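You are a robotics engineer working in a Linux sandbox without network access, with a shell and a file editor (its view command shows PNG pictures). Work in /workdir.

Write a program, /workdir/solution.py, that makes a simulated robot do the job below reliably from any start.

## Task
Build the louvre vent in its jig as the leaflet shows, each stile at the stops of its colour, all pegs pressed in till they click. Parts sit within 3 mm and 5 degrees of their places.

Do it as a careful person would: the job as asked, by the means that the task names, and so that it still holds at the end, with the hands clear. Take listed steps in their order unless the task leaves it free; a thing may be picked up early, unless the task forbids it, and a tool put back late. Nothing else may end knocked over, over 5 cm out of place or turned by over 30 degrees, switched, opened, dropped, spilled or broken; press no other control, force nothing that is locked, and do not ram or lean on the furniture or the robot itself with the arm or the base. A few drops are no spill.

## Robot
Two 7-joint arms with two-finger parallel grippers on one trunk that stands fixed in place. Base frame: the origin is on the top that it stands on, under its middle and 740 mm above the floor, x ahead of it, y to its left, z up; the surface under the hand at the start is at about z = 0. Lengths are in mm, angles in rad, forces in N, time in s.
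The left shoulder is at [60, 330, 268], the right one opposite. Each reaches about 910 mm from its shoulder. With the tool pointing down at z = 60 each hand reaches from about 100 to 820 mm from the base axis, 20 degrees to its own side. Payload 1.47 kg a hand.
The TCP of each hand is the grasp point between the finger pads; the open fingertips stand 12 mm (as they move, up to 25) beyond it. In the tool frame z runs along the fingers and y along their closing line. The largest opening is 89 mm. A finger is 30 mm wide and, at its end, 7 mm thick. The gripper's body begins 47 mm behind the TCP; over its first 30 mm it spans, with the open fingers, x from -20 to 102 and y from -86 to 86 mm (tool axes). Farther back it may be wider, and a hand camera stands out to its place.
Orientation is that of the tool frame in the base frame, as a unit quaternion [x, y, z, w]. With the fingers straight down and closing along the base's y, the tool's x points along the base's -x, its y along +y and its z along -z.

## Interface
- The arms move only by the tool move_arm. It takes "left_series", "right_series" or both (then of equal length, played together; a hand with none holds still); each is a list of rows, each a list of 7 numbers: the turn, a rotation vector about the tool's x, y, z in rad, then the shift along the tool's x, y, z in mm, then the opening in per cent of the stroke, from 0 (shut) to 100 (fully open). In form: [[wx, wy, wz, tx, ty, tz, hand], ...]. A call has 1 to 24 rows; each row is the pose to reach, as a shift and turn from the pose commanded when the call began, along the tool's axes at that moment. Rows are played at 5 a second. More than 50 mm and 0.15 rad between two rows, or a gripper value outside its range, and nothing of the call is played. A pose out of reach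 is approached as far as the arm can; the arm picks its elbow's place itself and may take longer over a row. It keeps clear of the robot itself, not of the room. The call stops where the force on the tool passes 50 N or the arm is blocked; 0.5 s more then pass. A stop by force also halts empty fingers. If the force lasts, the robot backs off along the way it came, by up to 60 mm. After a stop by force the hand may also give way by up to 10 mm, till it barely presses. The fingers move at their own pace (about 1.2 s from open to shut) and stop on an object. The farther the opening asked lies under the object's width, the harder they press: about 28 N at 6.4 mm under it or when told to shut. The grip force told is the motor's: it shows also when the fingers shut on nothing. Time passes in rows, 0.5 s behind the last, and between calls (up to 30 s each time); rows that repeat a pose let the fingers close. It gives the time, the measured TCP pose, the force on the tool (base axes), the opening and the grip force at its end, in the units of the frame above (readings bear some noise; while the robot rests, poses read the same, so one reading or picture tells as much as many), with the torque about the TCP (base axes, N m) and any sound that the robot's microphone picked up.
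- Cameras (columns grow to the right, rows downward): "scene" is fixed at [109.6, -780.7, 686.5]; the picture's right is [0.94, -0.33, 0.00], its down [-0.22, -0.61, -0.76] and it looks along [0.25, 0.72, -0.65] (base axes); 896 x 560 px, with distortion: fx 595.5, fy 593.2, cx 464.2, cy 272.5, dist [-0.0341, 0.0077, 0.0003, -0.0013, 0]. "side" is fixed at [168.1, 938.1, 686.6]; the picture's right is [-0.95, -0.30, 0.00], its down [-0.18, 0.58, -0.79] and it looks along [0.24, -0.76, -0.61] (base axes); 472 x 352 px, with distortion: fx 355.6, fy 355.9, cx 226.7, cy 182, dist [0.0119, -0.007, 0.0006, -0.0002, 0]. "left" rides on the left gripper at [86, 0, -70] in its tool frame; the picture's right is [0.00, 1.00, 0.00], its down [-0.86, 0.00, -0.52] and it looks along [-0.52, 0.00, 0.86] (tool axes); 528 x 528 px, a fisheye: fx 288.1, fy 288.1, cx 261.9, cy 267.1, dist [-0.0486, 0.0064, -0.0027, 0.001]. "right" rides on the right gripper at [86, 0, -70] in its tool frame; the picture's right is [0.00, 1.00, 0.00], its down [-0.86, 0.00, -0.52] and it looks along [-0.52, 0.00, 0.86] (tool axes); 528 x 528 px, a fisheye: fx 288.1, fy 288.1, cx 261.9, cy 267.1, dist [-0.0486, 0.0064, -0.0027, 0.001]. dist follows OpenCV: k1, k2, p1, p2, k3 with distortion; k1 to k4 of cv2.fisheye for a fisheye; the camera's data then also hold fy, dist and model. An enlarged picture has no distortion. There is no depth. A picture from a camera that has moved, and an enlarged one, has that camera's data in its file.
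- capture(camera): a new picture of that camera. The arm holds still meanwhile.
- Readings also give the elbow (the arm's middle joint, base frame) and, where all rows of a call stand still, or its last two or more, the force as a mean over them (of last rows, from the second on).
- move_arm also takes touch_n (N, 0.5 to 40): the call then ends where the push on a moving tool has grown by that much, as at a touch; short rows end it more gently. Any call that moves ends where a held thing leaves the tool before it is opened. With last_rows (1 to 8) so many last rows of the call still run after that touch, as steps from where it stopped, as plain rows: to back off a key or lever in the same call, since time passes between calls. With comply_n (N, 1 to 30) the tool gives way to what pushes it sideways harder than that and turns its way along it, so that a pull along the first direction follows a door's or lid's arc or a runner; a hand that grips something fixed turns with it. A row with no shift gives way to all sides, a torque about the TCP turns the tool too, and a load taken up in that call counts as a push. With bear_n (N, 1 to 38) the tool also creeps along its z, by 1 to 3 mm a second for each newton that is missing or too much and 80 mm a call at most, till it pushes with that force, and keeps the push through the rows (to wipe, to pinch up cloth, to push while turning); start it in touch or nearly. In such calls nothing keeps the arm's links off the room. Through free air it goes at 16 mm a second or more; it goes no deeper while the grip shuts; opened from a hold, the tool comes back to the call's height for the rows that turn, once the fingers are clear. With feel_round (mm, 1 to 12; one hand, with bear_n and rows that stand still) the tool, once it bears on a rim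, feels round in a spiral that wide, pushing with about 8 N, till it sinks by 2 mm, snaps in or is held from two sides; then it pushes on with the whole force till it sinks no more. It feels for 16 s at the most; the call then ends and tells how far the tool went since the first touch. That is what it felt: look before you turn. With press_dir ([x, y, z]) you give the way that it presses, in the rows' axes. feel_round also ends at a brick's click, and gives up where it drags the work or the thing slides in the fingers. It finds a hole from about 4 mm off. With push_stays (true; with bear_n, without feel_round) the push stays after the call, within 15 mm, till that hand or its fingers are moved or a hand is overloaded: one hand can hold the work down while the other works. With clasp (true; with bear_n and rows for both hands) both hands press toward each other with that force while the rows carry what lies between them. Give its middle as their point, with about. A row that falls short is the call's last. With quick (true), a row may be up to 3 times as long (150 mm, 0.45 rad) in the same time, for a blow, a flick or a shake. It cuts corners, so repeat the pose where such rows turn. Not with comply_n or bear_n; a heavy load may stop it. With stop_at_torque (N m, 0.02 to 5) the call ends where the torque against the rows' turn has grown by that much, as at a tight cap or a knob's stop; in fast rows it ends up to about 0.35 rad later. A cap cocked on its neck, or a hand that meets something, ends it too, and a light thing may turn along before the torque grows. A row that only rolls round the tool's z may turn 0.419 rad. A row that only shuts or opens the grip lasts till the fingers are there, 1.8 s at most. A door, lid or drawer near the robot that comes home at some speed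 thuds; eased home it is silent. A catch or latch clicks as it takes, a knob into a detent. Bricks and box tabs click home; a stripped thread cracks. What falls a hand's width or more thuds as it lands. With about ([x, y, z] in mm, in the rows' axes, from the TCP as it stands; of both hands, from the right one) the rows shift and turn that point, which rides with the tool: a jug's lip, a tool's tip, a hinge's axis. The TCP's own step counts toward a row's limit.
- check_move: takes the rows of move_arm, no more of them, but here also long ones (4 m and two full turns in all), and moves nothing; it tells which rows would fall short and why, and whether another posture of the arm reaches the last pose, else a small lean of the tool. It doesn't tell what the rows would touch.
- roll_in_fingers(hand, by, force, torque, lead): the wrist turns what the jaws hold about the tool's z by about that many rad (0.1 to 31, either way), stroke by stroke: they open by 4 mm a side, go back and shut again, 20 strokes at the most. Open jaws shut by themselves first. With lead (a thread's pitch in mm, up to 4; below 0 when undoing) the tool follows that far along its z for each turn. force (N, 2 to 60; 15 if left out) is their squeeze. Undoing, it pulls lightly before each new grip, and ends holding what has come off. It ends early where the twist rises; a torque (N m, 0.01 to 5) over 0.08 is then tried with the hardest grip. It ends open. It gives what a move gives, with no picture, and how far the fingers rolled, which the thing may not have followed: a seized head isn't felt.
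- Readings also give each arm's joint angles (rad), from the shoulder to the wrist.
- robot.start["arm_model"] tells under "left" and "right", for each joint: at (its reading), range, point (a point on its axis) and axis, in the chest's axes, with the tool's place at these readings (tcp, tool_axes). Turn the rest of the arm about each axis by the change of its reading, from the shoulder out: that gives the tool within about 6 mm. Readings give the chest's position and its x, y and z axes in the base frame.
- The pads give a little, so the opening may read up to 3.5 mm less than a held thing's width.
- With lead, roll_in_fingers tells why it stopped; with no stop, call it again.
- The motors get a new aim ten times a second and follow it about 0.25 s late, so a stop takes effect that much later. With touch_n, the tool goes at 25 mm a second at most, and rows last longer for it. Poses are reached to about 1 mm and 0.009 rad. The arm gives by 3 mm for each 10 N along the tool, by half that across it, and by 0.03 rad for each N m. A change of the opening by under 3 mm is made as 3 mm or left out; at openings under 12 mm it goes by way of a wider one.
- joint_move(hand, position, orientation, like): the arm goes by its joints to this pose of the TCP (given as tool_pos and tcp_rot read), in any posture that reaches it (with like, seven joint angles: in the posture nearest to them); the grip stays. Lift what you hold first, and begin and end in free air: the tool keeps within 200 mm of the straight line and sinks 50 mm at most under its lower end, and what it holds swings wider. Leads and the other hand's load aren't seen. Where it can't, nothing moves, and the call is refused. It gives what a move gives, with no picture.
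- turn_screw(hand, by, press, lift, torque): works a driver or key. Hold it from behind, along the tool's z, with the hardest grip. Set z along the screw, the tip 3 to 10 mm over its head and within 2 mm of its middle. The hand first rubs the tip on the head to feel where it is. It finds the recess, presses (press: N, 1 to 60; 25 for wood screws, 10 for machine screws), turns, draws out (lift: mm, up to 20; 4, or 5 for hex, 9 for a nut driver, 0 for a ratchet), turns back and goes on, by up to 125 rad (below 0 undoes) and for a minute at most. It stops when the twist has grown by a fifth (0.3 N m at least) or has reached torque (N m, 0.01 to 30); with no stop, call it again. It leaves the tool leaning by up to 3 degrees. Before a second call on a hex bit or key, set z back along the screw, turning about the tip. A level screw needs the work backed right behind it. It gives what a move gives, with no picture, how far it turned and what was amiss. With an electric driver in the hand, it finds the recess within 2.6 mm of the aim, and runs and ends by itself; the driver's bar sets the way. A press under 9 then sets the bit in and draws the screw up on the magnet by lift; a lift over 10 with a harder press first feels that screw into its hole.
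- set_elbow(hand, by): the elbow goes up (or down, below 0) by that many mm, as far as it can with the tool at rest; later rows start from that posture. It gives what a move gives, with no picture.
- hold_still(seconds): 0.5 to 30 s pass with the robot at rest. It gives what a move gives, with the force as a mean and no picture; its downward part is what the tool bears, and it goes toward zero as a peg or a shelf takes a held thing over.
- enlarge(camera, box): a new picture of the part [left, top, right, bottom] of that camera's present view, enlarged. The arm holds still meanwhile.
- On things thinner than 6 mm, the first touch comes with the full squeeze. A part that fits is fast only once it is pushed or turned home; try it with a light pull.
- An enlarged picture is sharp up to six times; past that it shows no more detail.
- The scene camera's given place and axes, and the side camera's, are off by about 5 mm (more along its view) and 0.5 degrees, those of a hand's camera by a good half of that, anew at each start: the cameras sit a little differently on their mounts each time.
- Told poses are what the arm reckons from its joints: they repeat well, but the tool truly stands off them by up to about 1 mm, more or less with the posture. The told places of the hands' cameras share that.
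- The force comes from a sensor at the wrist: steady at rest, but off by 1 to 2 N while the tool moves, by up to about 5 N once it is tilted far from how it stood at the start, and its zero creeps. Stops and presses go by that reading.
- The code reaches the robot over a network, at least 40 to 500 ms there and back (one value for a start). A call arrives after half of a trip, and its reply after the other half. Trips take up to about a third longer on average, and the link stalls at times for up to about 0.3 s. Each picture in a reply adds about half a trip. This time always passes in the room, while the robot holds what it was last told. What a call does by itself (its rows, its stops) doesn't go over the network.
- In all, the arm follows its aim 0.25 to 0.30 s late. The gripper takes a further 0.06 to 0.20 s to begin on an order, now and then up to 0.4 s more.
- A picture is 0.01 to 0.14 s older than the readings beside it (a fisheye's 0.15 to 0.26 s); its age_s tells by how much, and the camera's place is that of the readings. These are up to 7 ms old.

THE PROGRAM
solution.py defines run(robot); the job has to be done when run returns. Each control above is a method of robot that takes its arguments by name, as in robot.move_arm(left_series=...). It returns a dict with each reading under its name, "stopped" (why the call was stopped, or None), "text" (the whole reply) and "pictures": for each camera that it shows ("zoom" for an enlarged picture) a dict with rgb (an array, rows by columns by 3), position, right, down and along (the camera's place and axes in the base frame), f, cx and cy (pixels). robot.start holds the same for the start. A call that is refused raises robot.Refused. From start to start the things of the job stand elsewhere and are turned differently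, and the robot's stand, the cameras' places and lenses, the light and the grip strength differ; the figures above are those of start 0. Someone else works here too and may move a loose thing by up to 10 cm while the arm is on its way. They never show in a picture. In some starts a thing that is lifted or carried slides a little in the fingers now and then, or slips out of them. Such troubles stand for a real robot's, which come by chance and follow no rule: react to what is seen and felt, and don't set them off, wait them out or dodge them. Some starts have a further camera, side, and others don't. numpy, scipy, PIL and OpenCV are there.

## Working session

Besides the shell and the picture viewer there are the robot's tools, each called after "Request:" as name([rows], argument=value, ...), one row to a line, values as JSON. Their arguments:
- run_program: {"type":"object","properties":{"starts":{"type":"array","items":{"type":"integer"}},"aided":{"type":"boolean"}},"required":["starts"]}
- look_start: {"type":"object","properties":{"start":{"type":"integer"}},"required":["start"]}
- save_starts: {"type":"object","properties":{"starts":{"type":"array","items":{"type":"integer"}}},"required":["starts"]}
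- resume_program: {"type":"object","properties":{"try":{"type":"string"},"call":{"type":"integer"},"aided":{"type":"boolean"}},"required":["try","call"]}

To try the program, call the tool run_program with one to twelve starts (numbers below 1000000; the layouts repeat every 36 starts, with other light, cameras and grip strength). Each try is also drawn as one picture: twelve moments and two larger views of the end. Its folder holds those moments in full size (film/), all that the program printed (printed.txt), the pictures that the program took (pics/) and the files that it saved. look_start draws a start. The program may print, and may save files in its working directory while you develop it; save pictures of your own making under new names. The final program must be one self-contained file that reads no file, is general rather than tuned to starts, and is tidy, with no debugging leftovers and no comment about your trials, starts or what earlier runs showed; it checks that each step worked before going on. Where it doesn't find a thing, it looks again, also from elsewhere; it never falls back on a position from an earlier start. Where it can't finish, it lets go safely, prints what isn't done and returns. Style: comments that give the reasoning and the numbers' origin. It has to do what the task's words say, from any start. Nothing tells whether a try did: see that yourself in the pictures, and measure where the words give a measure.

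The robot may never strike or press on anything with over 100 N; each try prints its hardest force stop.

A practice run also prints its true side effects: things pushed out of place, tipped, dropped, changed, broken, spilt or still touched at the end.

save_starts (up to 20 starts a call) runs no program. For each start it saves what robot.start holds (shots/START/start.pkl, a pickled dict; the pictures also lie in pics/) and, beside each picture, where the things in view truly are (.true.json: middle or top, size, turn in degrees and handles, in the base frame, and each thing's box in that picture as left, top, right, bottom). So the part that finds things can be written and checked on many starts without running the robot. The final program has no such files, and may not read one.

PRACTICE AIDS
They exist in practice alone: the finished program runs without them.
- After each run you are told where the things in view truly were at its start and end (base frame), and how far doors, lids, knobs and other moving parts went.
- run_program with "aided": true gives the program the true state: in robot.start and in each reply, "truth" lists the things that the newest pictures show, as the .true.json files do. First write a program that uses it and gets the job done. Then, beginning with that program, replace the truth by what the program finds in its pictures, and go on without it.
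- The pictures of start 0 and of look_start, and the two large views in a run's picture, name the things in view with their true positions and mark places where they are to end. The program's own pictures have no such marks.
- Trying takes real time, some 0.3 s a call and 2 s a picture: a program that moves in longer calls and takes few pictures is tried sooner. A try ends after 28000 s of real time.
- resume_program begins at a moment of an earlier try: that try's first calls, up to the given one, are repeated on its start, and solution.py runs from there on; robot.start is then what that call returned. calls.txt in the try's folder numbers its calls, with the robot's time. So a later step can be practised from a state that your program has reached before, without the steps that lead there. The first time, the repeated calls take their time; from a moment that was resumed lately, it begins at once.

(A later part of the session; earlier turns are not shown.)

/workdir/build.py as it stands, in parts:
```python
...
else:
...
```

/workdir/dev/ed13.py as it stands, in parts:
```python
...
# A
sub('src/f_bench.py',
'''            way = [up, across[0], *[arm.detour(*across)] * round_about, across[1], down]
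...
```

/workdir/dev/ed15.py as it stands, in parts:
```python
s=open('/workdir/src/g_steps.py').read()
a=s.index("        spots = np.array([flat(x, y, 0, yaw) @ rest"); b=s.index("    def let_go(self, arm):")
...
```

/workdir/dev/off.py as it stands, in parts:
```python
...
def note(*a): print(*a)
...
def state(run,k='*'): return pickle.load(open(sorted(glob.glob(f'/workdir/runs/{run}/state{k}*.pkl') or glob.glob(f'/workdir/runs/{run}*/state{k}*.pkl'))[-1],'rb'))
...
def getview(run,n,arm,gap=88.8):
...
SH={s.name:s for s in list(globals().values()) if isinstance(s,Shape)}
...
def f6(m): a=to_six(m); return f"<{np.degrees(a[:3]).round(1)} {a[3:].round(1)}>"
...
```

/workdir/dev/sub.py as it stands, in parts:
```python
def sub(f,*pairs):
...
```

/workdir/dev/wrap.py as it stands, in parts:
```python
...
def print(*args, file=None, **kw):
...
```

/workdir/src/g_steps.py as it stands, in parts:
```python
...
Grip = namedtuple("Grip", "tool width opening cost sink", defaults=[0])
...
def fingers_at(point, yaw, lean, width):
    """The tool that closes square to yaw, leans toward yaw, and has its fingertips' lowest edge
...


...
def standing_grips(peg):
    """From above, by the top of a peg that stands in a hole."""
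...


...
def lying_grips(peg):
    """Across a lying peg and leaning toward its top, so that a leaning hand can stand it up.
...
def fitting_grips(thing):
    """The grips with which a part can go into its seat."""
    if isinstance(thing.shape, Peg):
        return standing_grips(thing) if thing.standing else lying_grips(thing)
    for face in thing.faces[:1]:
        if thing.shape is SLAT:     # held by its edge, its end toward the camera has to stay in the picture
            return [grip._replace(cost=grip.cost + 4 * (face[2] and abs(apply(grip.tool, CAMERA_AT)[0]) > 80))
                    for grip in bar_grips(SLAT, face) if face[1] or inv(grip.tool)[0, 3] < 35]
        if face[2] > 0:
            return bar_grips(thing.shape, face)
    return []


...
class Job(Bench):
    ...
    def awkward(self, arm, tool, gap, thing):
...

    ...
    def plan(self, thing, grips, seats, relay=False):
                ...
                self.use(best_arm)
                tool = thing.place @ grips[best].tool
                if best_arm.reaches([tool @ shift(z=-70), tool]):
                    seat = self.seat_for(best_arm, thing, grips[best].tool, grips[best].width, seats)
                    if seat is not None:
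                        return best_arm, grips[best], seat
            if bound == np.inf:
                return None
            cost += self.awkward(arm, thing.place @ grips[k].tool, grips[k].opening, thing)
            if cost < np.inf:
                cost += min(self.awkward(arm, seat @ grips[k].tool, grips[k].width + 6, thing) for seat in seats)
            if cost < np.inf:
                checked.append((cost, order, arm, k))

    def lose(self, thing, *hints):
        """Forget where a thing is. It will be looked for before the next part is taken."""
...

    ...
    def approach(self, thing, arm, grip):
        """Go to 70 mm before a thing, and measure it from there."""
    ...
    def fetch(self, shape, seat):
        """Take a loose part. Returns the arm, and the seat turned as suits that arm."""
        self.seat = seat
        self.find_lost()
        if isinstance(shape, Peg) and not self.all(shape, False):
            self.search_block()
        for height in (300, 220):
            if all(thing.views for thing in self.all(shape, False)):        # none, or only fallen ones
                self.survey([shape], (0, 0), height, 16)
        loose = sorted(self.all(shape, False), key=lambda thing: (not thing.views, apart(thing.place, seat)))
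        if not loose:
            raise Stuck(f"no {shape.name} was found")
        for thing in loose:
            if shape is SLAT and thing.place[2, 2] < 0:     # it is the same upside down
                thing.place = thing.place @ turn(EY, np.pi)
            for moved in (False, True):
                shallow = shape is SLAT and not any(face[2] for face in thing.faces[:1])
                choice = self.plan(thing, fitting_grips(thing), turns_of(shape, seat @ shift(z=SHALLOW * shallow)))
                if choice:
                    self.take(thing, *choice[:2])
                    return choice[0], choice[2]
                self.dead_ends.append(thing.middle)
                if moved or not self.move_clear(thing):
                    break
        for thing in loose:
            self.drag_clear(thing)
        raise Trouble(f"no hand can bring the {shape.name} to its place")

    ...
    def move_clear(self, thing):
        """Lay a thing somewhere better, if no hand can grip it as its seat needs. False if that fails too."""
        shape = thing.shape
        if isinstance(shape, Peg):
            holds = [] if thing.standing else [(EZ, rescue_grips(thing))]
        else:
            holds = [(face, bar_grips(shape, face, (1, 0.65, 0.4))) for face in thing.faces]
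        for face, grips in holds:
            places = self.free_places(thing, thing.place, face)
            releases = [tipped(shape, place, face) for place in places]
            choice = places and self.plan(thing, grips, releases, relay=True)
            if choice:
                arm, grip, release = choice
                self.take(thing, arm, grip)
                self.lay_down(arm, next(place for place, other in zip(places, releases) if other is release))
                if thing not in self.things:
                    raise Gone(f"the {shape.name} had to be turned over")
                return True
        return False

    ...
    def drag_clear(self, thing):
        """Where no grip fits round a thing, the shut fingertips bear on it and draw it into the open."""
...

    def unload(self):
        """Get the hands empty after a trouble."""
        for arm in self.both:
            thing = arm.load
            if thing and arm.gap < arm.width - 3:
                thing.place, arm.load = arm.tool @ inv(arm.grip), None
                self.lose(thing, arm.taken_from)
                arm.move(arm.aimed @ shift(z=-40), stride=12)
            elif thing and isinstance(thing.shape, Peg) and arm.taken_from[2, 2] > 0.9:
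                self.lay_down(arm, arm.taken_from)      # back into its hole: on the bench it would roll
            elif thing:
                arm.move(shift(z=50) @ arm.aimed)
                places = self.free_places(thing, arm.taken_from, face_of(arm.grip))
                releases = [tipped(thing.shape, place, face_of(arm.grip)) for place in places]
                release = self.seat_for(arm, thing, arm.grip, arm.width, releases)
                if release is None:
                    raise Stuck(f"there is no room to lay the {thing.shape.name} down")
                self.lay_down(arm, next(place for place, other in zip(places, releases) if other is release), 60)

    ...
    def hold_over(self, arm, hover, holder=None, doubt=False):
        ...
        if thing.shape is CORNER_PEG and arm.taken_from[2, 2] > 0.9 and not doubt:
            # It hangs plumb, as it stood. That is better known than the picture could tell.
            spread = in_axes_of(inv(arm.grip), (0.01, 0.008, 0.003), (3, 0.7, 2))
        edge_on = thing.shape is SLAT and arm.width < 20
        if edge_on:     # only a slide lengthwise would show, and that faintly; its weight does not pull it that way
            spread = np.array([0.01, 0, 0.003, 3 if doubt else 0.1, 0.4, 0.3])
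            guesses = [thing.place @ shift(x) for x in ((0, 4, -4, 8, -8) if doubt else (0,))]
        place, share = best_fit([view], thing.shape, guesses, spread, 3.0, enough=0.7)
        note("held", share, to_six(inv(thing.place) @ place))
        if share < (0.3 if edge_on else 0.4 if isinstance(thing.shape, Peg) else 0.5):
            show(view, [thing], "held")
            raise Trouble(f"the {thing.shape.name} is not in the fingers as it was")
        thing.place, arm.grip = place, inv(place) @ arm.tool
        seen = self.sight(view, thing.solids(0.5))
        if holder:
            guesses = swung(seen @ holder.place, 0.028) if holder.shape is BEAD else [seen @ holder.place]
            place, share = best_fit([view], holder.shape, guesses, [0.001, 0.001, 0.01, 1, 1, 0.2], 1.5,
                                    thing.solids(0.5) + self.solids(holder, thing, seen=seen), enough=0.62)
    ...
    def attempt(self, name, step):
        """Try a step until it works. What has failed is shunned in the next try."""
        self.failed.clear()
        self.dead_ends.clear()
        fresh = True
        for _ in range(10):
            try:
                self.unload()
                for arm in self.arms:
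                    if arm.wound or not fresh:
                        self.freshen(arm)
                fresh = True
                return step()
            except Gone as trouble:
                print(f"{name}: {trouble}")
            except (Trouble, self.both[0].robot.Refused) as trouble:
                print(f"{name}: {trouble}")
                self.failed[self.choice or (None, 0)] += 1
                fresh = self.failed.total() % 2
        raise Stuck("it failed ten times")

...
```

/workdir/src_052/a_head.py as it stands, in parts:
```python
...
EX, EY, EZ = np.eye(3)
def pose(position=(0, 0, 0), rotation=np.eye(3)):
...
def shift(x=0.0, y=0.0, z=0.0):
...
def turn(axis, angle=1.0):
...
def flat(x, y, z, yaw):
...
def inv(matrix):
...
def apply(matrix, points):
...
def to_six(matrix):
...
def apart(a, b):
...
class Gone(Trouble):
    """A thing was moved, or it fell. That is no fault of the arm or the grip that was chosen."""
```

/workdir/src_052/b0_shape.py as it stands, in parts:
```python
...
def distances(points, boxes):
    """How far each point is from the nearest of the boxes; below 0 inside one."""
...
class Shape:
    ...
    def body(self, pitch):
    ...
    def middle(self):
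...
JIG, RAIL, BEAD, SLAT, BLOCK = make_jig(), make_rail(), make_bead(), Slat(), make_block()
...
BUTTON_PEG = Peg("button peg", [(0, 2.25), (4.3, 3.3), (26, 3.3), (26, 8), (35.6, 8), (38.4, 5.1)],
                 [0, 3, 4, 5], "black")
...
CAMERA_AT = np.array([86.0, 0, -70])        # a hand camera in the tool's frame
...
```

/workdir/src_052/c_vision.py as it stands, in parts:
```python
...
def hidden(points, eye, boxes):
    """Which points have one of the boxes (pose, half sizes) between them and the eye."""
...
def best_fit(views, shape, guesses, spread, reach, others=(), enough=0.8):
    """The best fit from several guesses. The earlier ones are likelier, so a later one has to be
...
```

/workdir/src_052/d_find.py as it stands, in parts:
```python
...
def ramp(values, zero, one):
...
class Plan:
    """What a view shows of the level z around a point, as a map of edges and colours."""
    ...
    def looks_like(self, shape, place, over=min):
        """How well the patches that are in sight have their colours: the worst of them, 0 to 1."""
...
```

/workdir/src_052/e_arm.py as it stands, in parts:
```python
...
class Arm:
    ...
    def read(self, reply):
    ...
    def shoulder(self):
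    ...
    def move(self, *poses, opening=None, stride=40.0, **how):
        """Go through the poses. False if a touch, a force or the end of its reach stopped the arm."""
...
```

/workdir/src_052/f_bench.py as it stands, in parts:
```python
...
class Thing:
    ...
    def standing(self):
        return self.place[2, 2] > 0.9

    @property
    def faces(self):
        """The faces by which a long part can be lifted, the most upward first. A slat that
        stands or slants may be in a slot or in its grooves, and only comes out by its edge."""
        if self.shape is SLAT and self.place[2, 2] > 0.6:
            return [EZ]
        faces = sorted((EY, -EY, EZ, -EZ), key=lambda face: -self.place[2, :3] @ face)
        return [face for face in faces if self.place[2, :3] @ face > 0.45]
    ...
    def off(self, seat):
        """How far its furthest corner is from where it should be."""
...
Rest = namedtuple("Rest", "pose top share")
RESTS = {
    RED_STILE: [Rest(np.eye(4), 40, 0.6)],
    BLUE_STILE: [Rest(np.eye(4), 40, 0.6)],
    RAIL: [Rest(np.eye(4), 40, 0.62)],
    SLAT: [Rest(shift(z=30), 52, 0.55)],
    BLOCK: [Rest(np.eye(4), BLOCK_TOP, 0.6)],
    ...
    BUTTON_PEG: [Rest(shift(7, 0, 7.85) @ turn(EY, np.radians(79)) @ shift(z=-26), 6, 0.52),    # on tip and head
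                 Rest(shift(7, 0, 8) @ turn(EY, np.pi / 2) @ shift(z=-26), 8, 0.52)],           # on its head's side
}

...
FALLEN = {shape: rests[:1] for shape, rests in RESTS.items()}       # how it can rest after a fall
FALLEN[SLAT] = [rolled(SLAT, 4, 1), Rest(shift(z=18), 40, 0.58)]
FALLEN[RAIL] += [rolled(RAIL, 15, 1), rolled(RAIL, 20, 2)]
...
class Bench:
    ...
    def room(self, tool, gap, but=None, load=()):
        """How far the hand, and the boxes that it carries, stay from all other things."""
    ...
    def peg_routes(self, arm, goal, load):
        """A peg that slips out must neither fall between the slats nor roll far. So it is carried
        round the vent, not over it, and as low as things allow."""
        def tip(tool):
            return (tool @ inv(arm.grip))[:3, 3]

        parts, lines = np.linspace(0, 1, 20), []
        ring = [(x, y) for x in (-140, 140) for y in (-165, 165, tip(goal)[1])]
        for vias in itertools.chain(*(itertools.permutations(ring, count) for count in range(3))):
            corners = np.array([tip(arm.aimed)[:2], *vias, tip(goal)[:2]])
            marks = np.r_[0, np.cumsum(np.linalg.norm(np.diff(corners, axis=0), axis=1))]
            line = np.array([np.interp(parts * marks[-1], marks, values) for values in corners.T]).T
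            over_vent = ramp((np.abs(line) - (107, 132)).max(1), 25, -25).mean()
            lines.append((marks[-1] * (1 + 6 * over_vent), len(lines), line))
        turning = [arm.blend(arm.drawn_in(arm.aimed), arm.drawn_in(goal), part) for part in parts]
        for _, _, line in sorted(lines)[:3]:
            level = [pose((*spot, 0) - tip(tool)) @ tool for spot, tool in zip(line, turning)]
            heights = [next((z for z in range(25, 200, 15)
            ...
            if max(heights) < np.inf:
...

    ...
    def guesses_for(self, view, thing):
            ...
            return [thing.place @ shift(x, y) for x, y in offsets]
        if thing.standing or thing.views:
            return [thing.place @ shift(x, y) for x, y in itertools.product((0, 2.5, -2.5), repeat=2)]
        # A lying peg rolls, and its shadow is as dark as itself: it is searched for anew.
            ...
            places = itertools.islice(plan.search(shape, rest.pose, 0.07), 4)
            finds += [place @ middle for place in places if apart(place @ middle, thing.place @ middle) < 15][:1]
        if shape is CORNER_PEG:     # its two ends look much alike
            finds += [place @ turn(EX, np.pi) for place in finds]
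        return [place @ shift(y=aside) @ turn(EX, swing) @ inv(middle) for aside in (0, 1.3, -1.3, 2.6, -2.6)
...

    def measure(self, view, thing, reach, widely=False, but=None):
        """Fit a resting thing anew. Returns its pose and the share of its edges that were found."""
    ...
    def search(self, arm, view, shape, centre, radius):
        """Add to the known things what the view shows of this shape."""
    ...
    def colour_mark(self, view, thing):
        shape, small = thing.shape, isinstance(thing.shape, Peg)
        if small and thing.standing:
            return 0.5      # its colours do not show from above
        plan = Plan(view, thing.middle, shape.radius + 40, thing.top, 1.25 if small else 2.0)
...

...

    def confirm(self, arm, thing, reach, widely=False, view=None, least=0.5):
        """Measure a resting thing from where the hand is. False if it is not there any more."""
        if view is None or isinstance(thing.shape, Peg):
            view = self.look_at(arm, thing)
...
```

View /tmp/m.png

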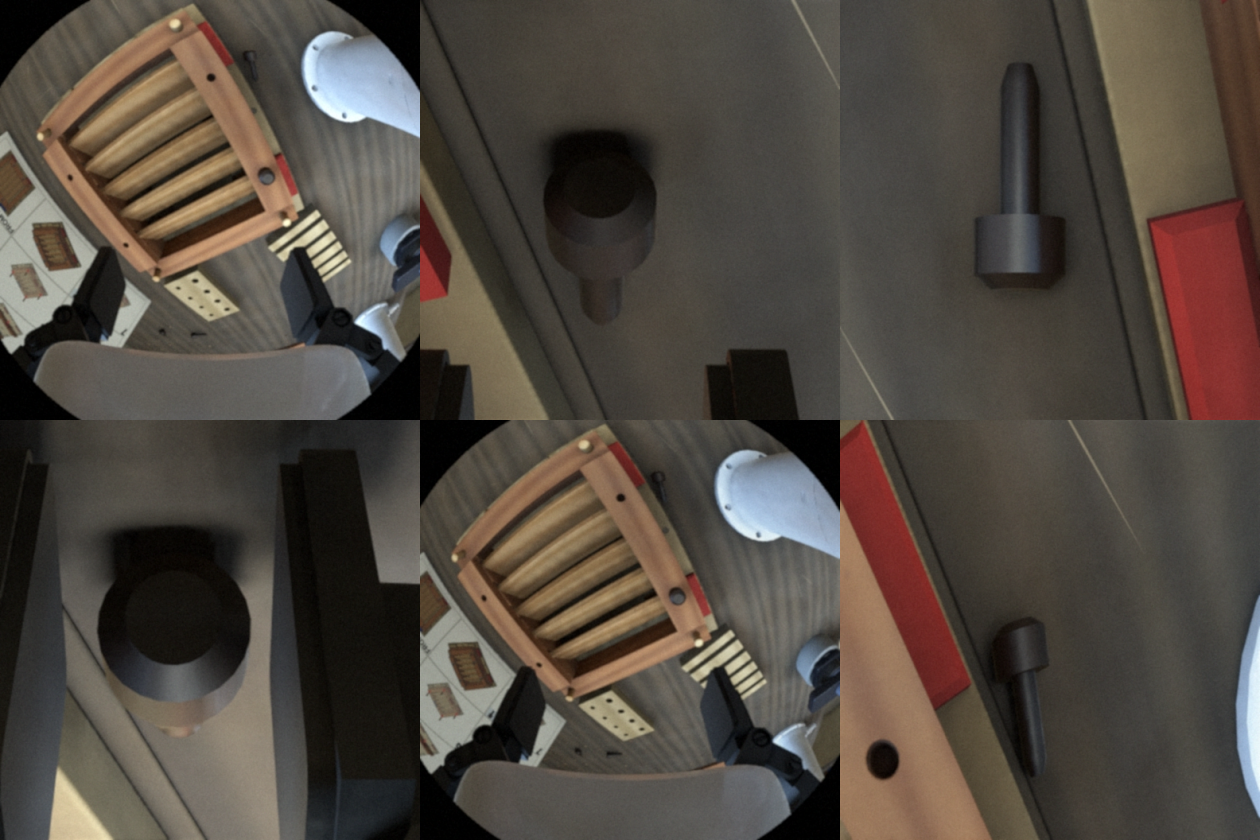

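```bash
cd /workdir && python3 - <<'EOF'
import sys; sys.path.insert(0,'dev')
from sub import sub
sub('src/f_bench.py',
'''        return self.place[2, 2] > 0.9

    @property
    def faces''','''        return self.place[2, 2] > 0.9

    @property
    def on_end(self):
        """A peg that stands, on its tip or on its head."""
        return isinstance(self.shape, Peg) and abs(self.place[2, 2]) > 0.9

    @property
    def faces''',
'''                 Rest(shift(7, 0, 8) @ turn(EY, np.pi / 2) @ shift(z=-26), 8, 0.52)],           # on its head's side
''','''                 Rest(shift(7, 0, 8) @ turn(EY, np.pi / 2) @ shift(z=-26), 8, 0.52),            # on its head's side
                 Rest(shift(z=BUTTON_PEG.length) @ turn(EX, np.pi), 12, 0.55)],                 # on its head
''',
'''FALLEN[SLAT] = [rolled''','''FALLEN[BUTTON_PEG] += RESTS[BUTTON_PEG][2:]
FALLEN[SLAT] = [rolled''',
'''        if thing.standing or thing.views:
            return [thing.place @ shift(x, y) for''','''        if thing.on_end or thing.views:
            return [thing.place @ shift(x, y) for''',
'''            finds += [place @ middle for place in places if apart(place @ middle, thing.place @ middle) < 15][:1]
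''','''            finds += [place @ middle for place in places
                      if np.linalg.norm((place @ middle)[:2, 3] - thing.middle[:2]) < 15][:1]
''',
'''        if small and thing.standing:
            return 0.5 ''','''        if thing.on_end:
            return 0.5 ''',
'''        """A peg that slips out must neither fall between the slats nor roll far. So it is carried
        round the vent, not over it, and as low as things allow."""''',
'''        """A peg that slips out must neither fall between the slats nor roll far, and it is hard to pick
        up beside something or at the arm's foot. So it is carried over open bench, as low as things allow."""''',
'''        ring = [(x, y) for x in (-140, 140) for y in (-165, 165, tip(goal)[1])]
''','''        ring = [(x, y) for x in (-175, -140, 150) for y in (-185, 185, tip(goal)[1])]
        solids = self.solids(arm.load)
''',
'''            over_vent = ramp((np.abs(line) - (107, 132)).max(1), 25, -25).mean()
            lines.append((marks[-1] * (1 + 6 * over_vent), len(lines), line))
''','''            over_vent = ramp((np.abs(line) - (107, 132)).max(1), 25, -25)
            beside = ramp(distances(np.c_[line, 0 * parts + 8], solids), 45, 15)
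            at_foot = ramp(np.linalg.norm(line - arm.shoulder[:2], axis=1), 190, 140)
            lines.append((marks[-1] * (1 + 8 * over_vent + 1.5 * beside + 2 * at_foot).mean(), len(lines), line))
''',
'''in sorted(lines)[:3]:''','''in sorted(lines)[:8]:''',
'''    def confirm(self, arm, thing, reach, widely=False, view=None, least=0.5):
        """Measure a resting thing from where the hand is. False if it is not there any more."""
''','''    def screened(self, thing, tool):
        """Whether other things hide most of a fallen thing from the camera of a hand at this pose."""
        return not thing.standing and hidden(
            apply(thing.place, thing.shape.body(8.0)), apply(tool, CAMERA_AT), self.solids(thing)).mean() > 0.5

    def confirm(self, arm, thing, reach, widely=False, view=None, least=0.5):
        """Measure a resting thing from where the hand is. False if it is not there any more."""
        if self.screened(thing, arm.tool):
            return True     # the fingers will have to tell
''')
sub('src/g_steps.py',
'''        return standing_grips(thing) if thing.standing else lying_grips(thing)
''','''        return standing_grips(thing) if thing.standing else [] if thing.on_end else lying_grips(thing)
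''',
'''            holds = [] if thing.standing else [(EZ''','''            holds = [] if thing.on_end else [(EZ''',
'''            cost += self.awkward(arm, thing.place @ grips[k].tool, grips[k].opening, thing)
            if cost < np.inf:
''','''            tool = thing.place @ grips[k].tool
            cost += self.awkward(arm, tool, grips[k].opening, thing)
            if cost < np.inf:
                cost += 4 * self.screened(thing, tool @ shift(z=-70))
''',
'''                self.dead_ends.append(thing.middle)
                if moved or''','''                self.dead_ends.append(thing.middle)
                if thing.on_end and not thing.standing:
                    self.tip_over(thing)
                if self.failed.total() % 3 == 2:        # the grips that fit round it seem to be poor ones
                    self.drag_clear(thing)
                if moved or''',
'''    def unload(self):
''','''    def tip_over(self, peg):
        """A button may land on its head. The shut fingertips then brush it over, toward the most room."""
        ways = [apply(turn(EZ, k * np.pi / 4), (50, 0, 0)) for k in range(8)]
        for way in sorted(ways, key=lambda way: -distances((peg.middle + 0.6 * way)[None], self.solids(peg))[0]):
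            grips = [Grip(inv(peg.place) @ tool, 0, 0, 6 * abs(lean))
                     for across, lean in itertools.product((0, np.pi / 2), (0, -0.25, 0.25, -0.5, 0.5))
                     for tool in fingers_at(peg.middle - way / 2, np.arctan2(way[1], way[0]) + across, lean, 0)]
            choice = self.plan(peg, grips, [pose(way) @ peg.place], relay=True)
            if choice:
                arm, grip, _ = choice
                self.approach(peg, arm, grip)
                tool = peg.place @ grip.tool
                arm.move(shift(z=25) @ tool, tool, pose(way) @ tool, stride=6, touch_n=5)
                arm.move(arm.aimed @ shift(z=-50), stride=12)
                self.lose(peg)
                raise Gone(f"the {peg.shape.name} had to be tipped over")

    def unload(self):
''',
'''        note("held", share, to_six(inv(thing.place) @ place))
''','''        if holder and share < 0.45:     # a short head may also sit cocked between the pads
            head, closing = shift(z=thing.shape.length - 7), arm.grip[:3, 1]
            guesses = [thing.place @ head @ pose(aside * closing) @ turn(np.cross(closing, EZ), cock) @ inv(head)
                       for cock in (0, 0.05, -0.05, 0.1, -0.1, 0.15, -0.15) for aside in (0, 1.5, -1.5)]
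            place, share = best_fit([view], thing.shape, [place, *guesses], spread, 3.0, enough=0.7)
        note("held", share, to_six(inv(thing.place) @ place))
''',
'''        for _ in range(10):
            try:
                self.unload()''','''        for _ in range(20):
            try:
                self.unload()''',
'''"it failed ten times"''','''"it failed twenty times"''')
EOF
grep -n "class Peg" -A52 src/b0_shape.py | sed -n 1,62p; grep -n "^CORNER_PEG\|^BUTTON_PEG" -A2 src/b0_shape.py
cat > /tmp/q.py <<'EOF'
exec(open('/workdir/dev/off.py').read())
run='053_start92'; st=state(run); arm=st['arms'][0]
job=Job.__new__(Job); job.things=[]; job.back=st['back']
for n,d in st['things']:
    t=Thing(SH[n],None); vars(t).update(d); job.things.append(t)
for n in (616,631,658,678,708,738,759,785):
    v=getview(run,n,arm)
    t=Thing(BUTTON_PEG,flat(-211,-220,0,0)@RESTS[BUTTON_PEG][2].pose); p,s=job.measure(v,t,1.5,widely=True)
    print(n,f6(p),round(s,2))
v=getview(run,615,arm)
for rest in RESTS[BUTTON_PEG]:
    plan=Plan(v,(-130,-210),300,rest.top,1.25)
    for g in itertools.islice(plan.search(BUTTON_PEG,rest.pose,0.13),3):
        t=Thing(BUTTON_PEG,g); t.place,s=job.measure(v,t,2.0)
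        out=[t.middle.round(1),round(s,2),round(plan.looks_like(BUTTON_PEG,t.place),2)]
        if np.linalg.norm(t.middle[:2]-(-211,-220))<25:
            p,s=job.measure(getview(run,616,arm),t,1.5,widely=True); out+=[f6(p),round(s,2)]
        print(rest.top,*out)
EOF
python3 /tmp/q.py
```

```text
115:class Peg(Shape):
116-    """A round thing along z, from (z, radius) pairs. Its outline depends on where the eye is."""
117-
118-    axis = EZ
119-
120-    def __init__(self, name, profile, rims, colour):
121-        super().__init__(name, symmetric=True)
122-        self.profile = np.array(profile, float)
123-        self.length, self.width = self.profile[-1, 0], 2 * self.profile[:, 1].max()
124-        self.rims, self.colour = rims, colour
125-        for (z0, r0), (z1, r1) in zip(profile, profile[1:]):
126-            if z1 > z0:
127-                radius = 0.85 * max(r0, r1)     # a square post that the round one nearly covers
128-                self.solid(-radius, radius, -radius, radius, z0, z1)
129-                heights = np.arange(z0 + 2, z1 - 1, 3.0)
130-                if len(heights) > 2:
131-                    self.patches.append((colour, np.outer(heights, EZ)))
132-
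133-    def lowest(self, place):
134-        return place[2, 3] + (self.profile @ (place[2, 2], -np.hypot(*place[2, :2]))).min()
135-
136-    def edges(self, eye):
137-        outline = Shape(self.name)
138-        bearing, distance = np.arctan2(eye[1], eye[0]), max(np.hypot(eye[0], eye[1]), 1e-6)
139-        for (z0, r0), (z1, r1) in zip(self.profile, self.profile[1:]):
140-            if z1 > z0:
141-                # Sight lines graze a cone where its radius, carried on to the eye's level, is
142-                # the eye's distance from the axis times the cosine of the angle round it.
143-                cosine = (r0 + (r1 - r0) * (eye[2] - z0) / (z1 - z0)) / distance
144-                for side in (-1, 1) if abs(cosine) < 1 else ():
145-                    angle = bearing + side * np.arccos(cosine)
146-                    out = np.array([np.cos(angle), np.sin(angle), 0])
147-                    outline.line(r0 * out + z0 * EZ, r1 * out + z1 * EZ, 1.0)
148-        for z, radius in self.profile[self.rims]:
149-            outline.ring(0, 0, z, radius, round(5 * radius))
150-        rays = outline.points[:, None] + unit(eye - outline.points)[:, None] * np.arange(0.5, 50)[:, None]
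151-        radii = np.interp(rays[..., 2], *self.profile.T, left=0, right=0)
152-        shown = ~(np.hypot(rays[..., 0], rays[..., 1]) < radii - 0.2).any(1)
153-        return outline.points[shown], outline.tangents[shown]
154-
155-
156-# The jig's frame is the frame of the whole job: its origin is on the bench under the middle of
157-# the plate, x points from the red stops to the blue ones, z up.
158-PLATE = 12.0                    # the plate's thickness
159-FRAME_TOP = PLATE + 40          # the top of stiles and rails in the jig
160-STILE_X, RAIL_Y = 91.0, 117.0   # middles of the stiles and the rails; the corner holes are there
161-BUTTON_Y = 54.0                 # the button pegs' holes, along a stile
162-GROOVE_PITCH, GROOVE_MOUTH = 36.0, 19.0     # a groove's mouth lies that far beyond its pitch mark
163-GROOVE_WIDTH, GROOVE_LENGTH = 8.9, 49.5     # the grooves slant by 45 degrees
164-BLOCK_TOP, BLOCK_FLOOR = 20.0, 8.0          # the peg block's top and the floor of its holes
165-LEAFLET_FOOT = 190.0                        # how far the leaflet's foot plate reaches back
166-BLOCK_HOLES = (-51.0, -17.0, 17.0, 51.0)    # along it; wide ones at y = 18, narrow ones at -18
167-
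309:CORNER_PEG = Peg("corner peg", [(0, 3.5), (4, 5), (53, 5), (54, 4.2)], [0, 3], "pale")
310:BUTTON_PEG = Peg("button peg", [(0, 2.25), (4.3, 3.3), (26, 3.3), (26, 8), (35.6, 8), (38.4, 5.1)],
311-                 [0, 3, 4, 5], "black")
312-
616 <[-179.9    0.    -0.2] [-210.9 -220.    39. ]> 0.66
631 <[-180.    -0.    -0.4] [-210.9 -220.1   39. ]> 0.69
658 <[-179.8    0.    -0.5] [-211.5 -220.3   38.1]> 0.81
678 <[-179.9    0.     0.3] [-210.5 -218.7   38.7]> 0.74
708 <[179.8   0.   -0.1] [-210.9 -218.7   39.1]> 0.81
738 <[-179.8    0.     0.7] [-210.  -219.    38.4]> 0.81
759 <[179.8  -0.    0.1] [-211.1 -218.8   38.9]> 0.72
785 <[179.6   0.    0.2] [-211.9 -218.7   38.4]> 0.8
6 [-38.8 -90.1   6.7] 0.36 0.94
6 [-36.8 -85.    6.5] 0.16 0.99
6 [-217.9 -228.     5.6] 0.55 1.0 <[-179.9    0.    -0.1] [-210.8 -219.8   39.4]> 0.66
8 [-41.4 -91.7   7.9] 0.41 1.0
8 [-38.9 -86.6   7.9] 0.44 1.0
8 [-218.2 -228.3    7.7] 0.55 0.91 <[-179.9    0.    -0.2] [-210.8 -219.9   39.4]> 0.66
12 [-209.7 -218.    19.5] 0.62 1.0 <[-179.9    0.    -0.1] [-210.8 -219.8   39.4]> 0.66
12 [-51.1 -90.   19.1] 0.59 1.0
12 [-384.2   37.8   19.6] 0.35 0.43
```

```bash
cd /workdir && ls && wc -l src/*.py && python3 build.py && python3 dev/lint.py | tail -20; ls runs/053_start92 | head -60
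```

```text
build.py
dev
final_045.py
mont.py
pics
runs
shots
solution.py
src
src_016
src_018
src_027
src_030
src_033
src_037
src_040
src_043
src_045
src_051
src_052
start0
stats.py
    98 src/a_head.py
   341 src/b0_shape.py
   181 src/c_vision.py
   142 src/d_find.py
   243 src/e_arm.py
   647 src/f_bench.py
   927 src/g_steps.py
    12 src/h_run.py
  2591 total
2468         note("eased", arm.force, arm.clicks - clicks)
2494         note("touch", to_six(inv(home) @ arm.tool), arm.force)
2500                 note("press", to_six(inv(home) @ arm.tool), arm.force, arm.clicks - clicks)
2609 NOTES = open("notes.txt", "w"); TRUTH = open("truth.txt", "w")
2611 def note(*args): builtins.print(f"[{DEV['n']}]", *map(fmt, args), file=NOTES, flush=True)
2614     note("!!", *args); builtins.print(f"[{DEV['n']}]", *args)
2615 def show(view, things, tag):
2622     if DEV.get('truth') and tag != 'found':
2624         c = [t for t in DEV['truth'] if things[0].shape.name.split()[-1] in t['name'] and 'centre' in t]
2626             t = min(c, key=lambda t: np.linalg.norm(t['centre'] - m)); np.linalg.norm(t['centre'] - m) < 25 and note("      true-est", tag, ((t['centre'] - m) @ o[:3, :3]).round(1))
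2631         self.log = open("log.txt", "w")
2638                 print(DEV['n'], name, "REFUSED", e, file=self.log, flush=True); note("REFUSED", name, e); raise
2643                 extra = {k: v for k, v in r.items() if k not in self.start and k != 'truth' and 'joints allow' not in k}
2646             if r.get('truth'): DEV['truth'] = r['truth']; print(DEV['n'], [(t['name'], list(t['centre'])) for t in r['truth'] if 'centre' in t], file=TRUTH, flush=True)
2655               start={a: b for a, b in job.both[0].robot.start.items() if a not in ('pictures', 'text', 'truth')})
2658     pickle.dump(st, open(f"{'lost' if job.lost else 'state'}{k:02d}_{DEV['n']}.pkl", "wb"))
2672         note("DROPPED", self.load.shape.name, to_six(self.tool @ inv(self.grip)))
2681         arm.grip = turn(arm.grip[:3, 1], a) @ arm.grip; note("TILTED", np.degrees(a))
2709             note("=====", k, name, f"{time.time() - t0:.0f}s")
2714             dump(job, k + 1); note("===== ALL DONE")
calls.txt
film
film.png
log.txt
lost07_193.pkl
lost23_1097.pkl
lost23_1222.pkl
lost23_1369.pkl
lost23_1514.pkl
lost23_610.pkl
lost23_671.pkl
lost23_817.pkl
lost23_942.pkl
notes.txt
o0087_close.jpg
o0088_close.jpg
o0089_close.jpg
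o0090_close.jpg
o0095_close.jpg
o0103_take.jpg
o0105_take.jpg
o0111_held.jpg
o0118_inspect.jpg
o0125_take.jpg
o0127_take.jpg
o0133_held.jpg
o0140_inspect.jpg
o0144_still.jpg
o0149_still.jpg
o0155_take.jpg
o0157_take.jpg
o0171_held.jpg
o0186_inspect.jpg
o0193_take.jpg
o0197_take.jpg
o0201_fallen.jpg
o0201_take.jpg
o0206_take.jpg
o0208_take.jpg
o0220_held.jpg
o0235_inspect.jpg
o0242_take.jpg
o0244_take.jpg
o0256_held.jpg
o0271_inspect.jpg
o0281_take.jpg
o0283_take.jpg
o0297_held.jpg
o0312_inspect.jpg
o0322_take.jpg
o0324_take.jpg
o0338_held.jpg
o0353_inspect.jpg
o0358_take.jpg
o0360_take.jpg
o0365_held.jpg
o0372_inspect.jpg
o0379_take.jpg
o0381_take.jpg
o0389_held.jpg
```

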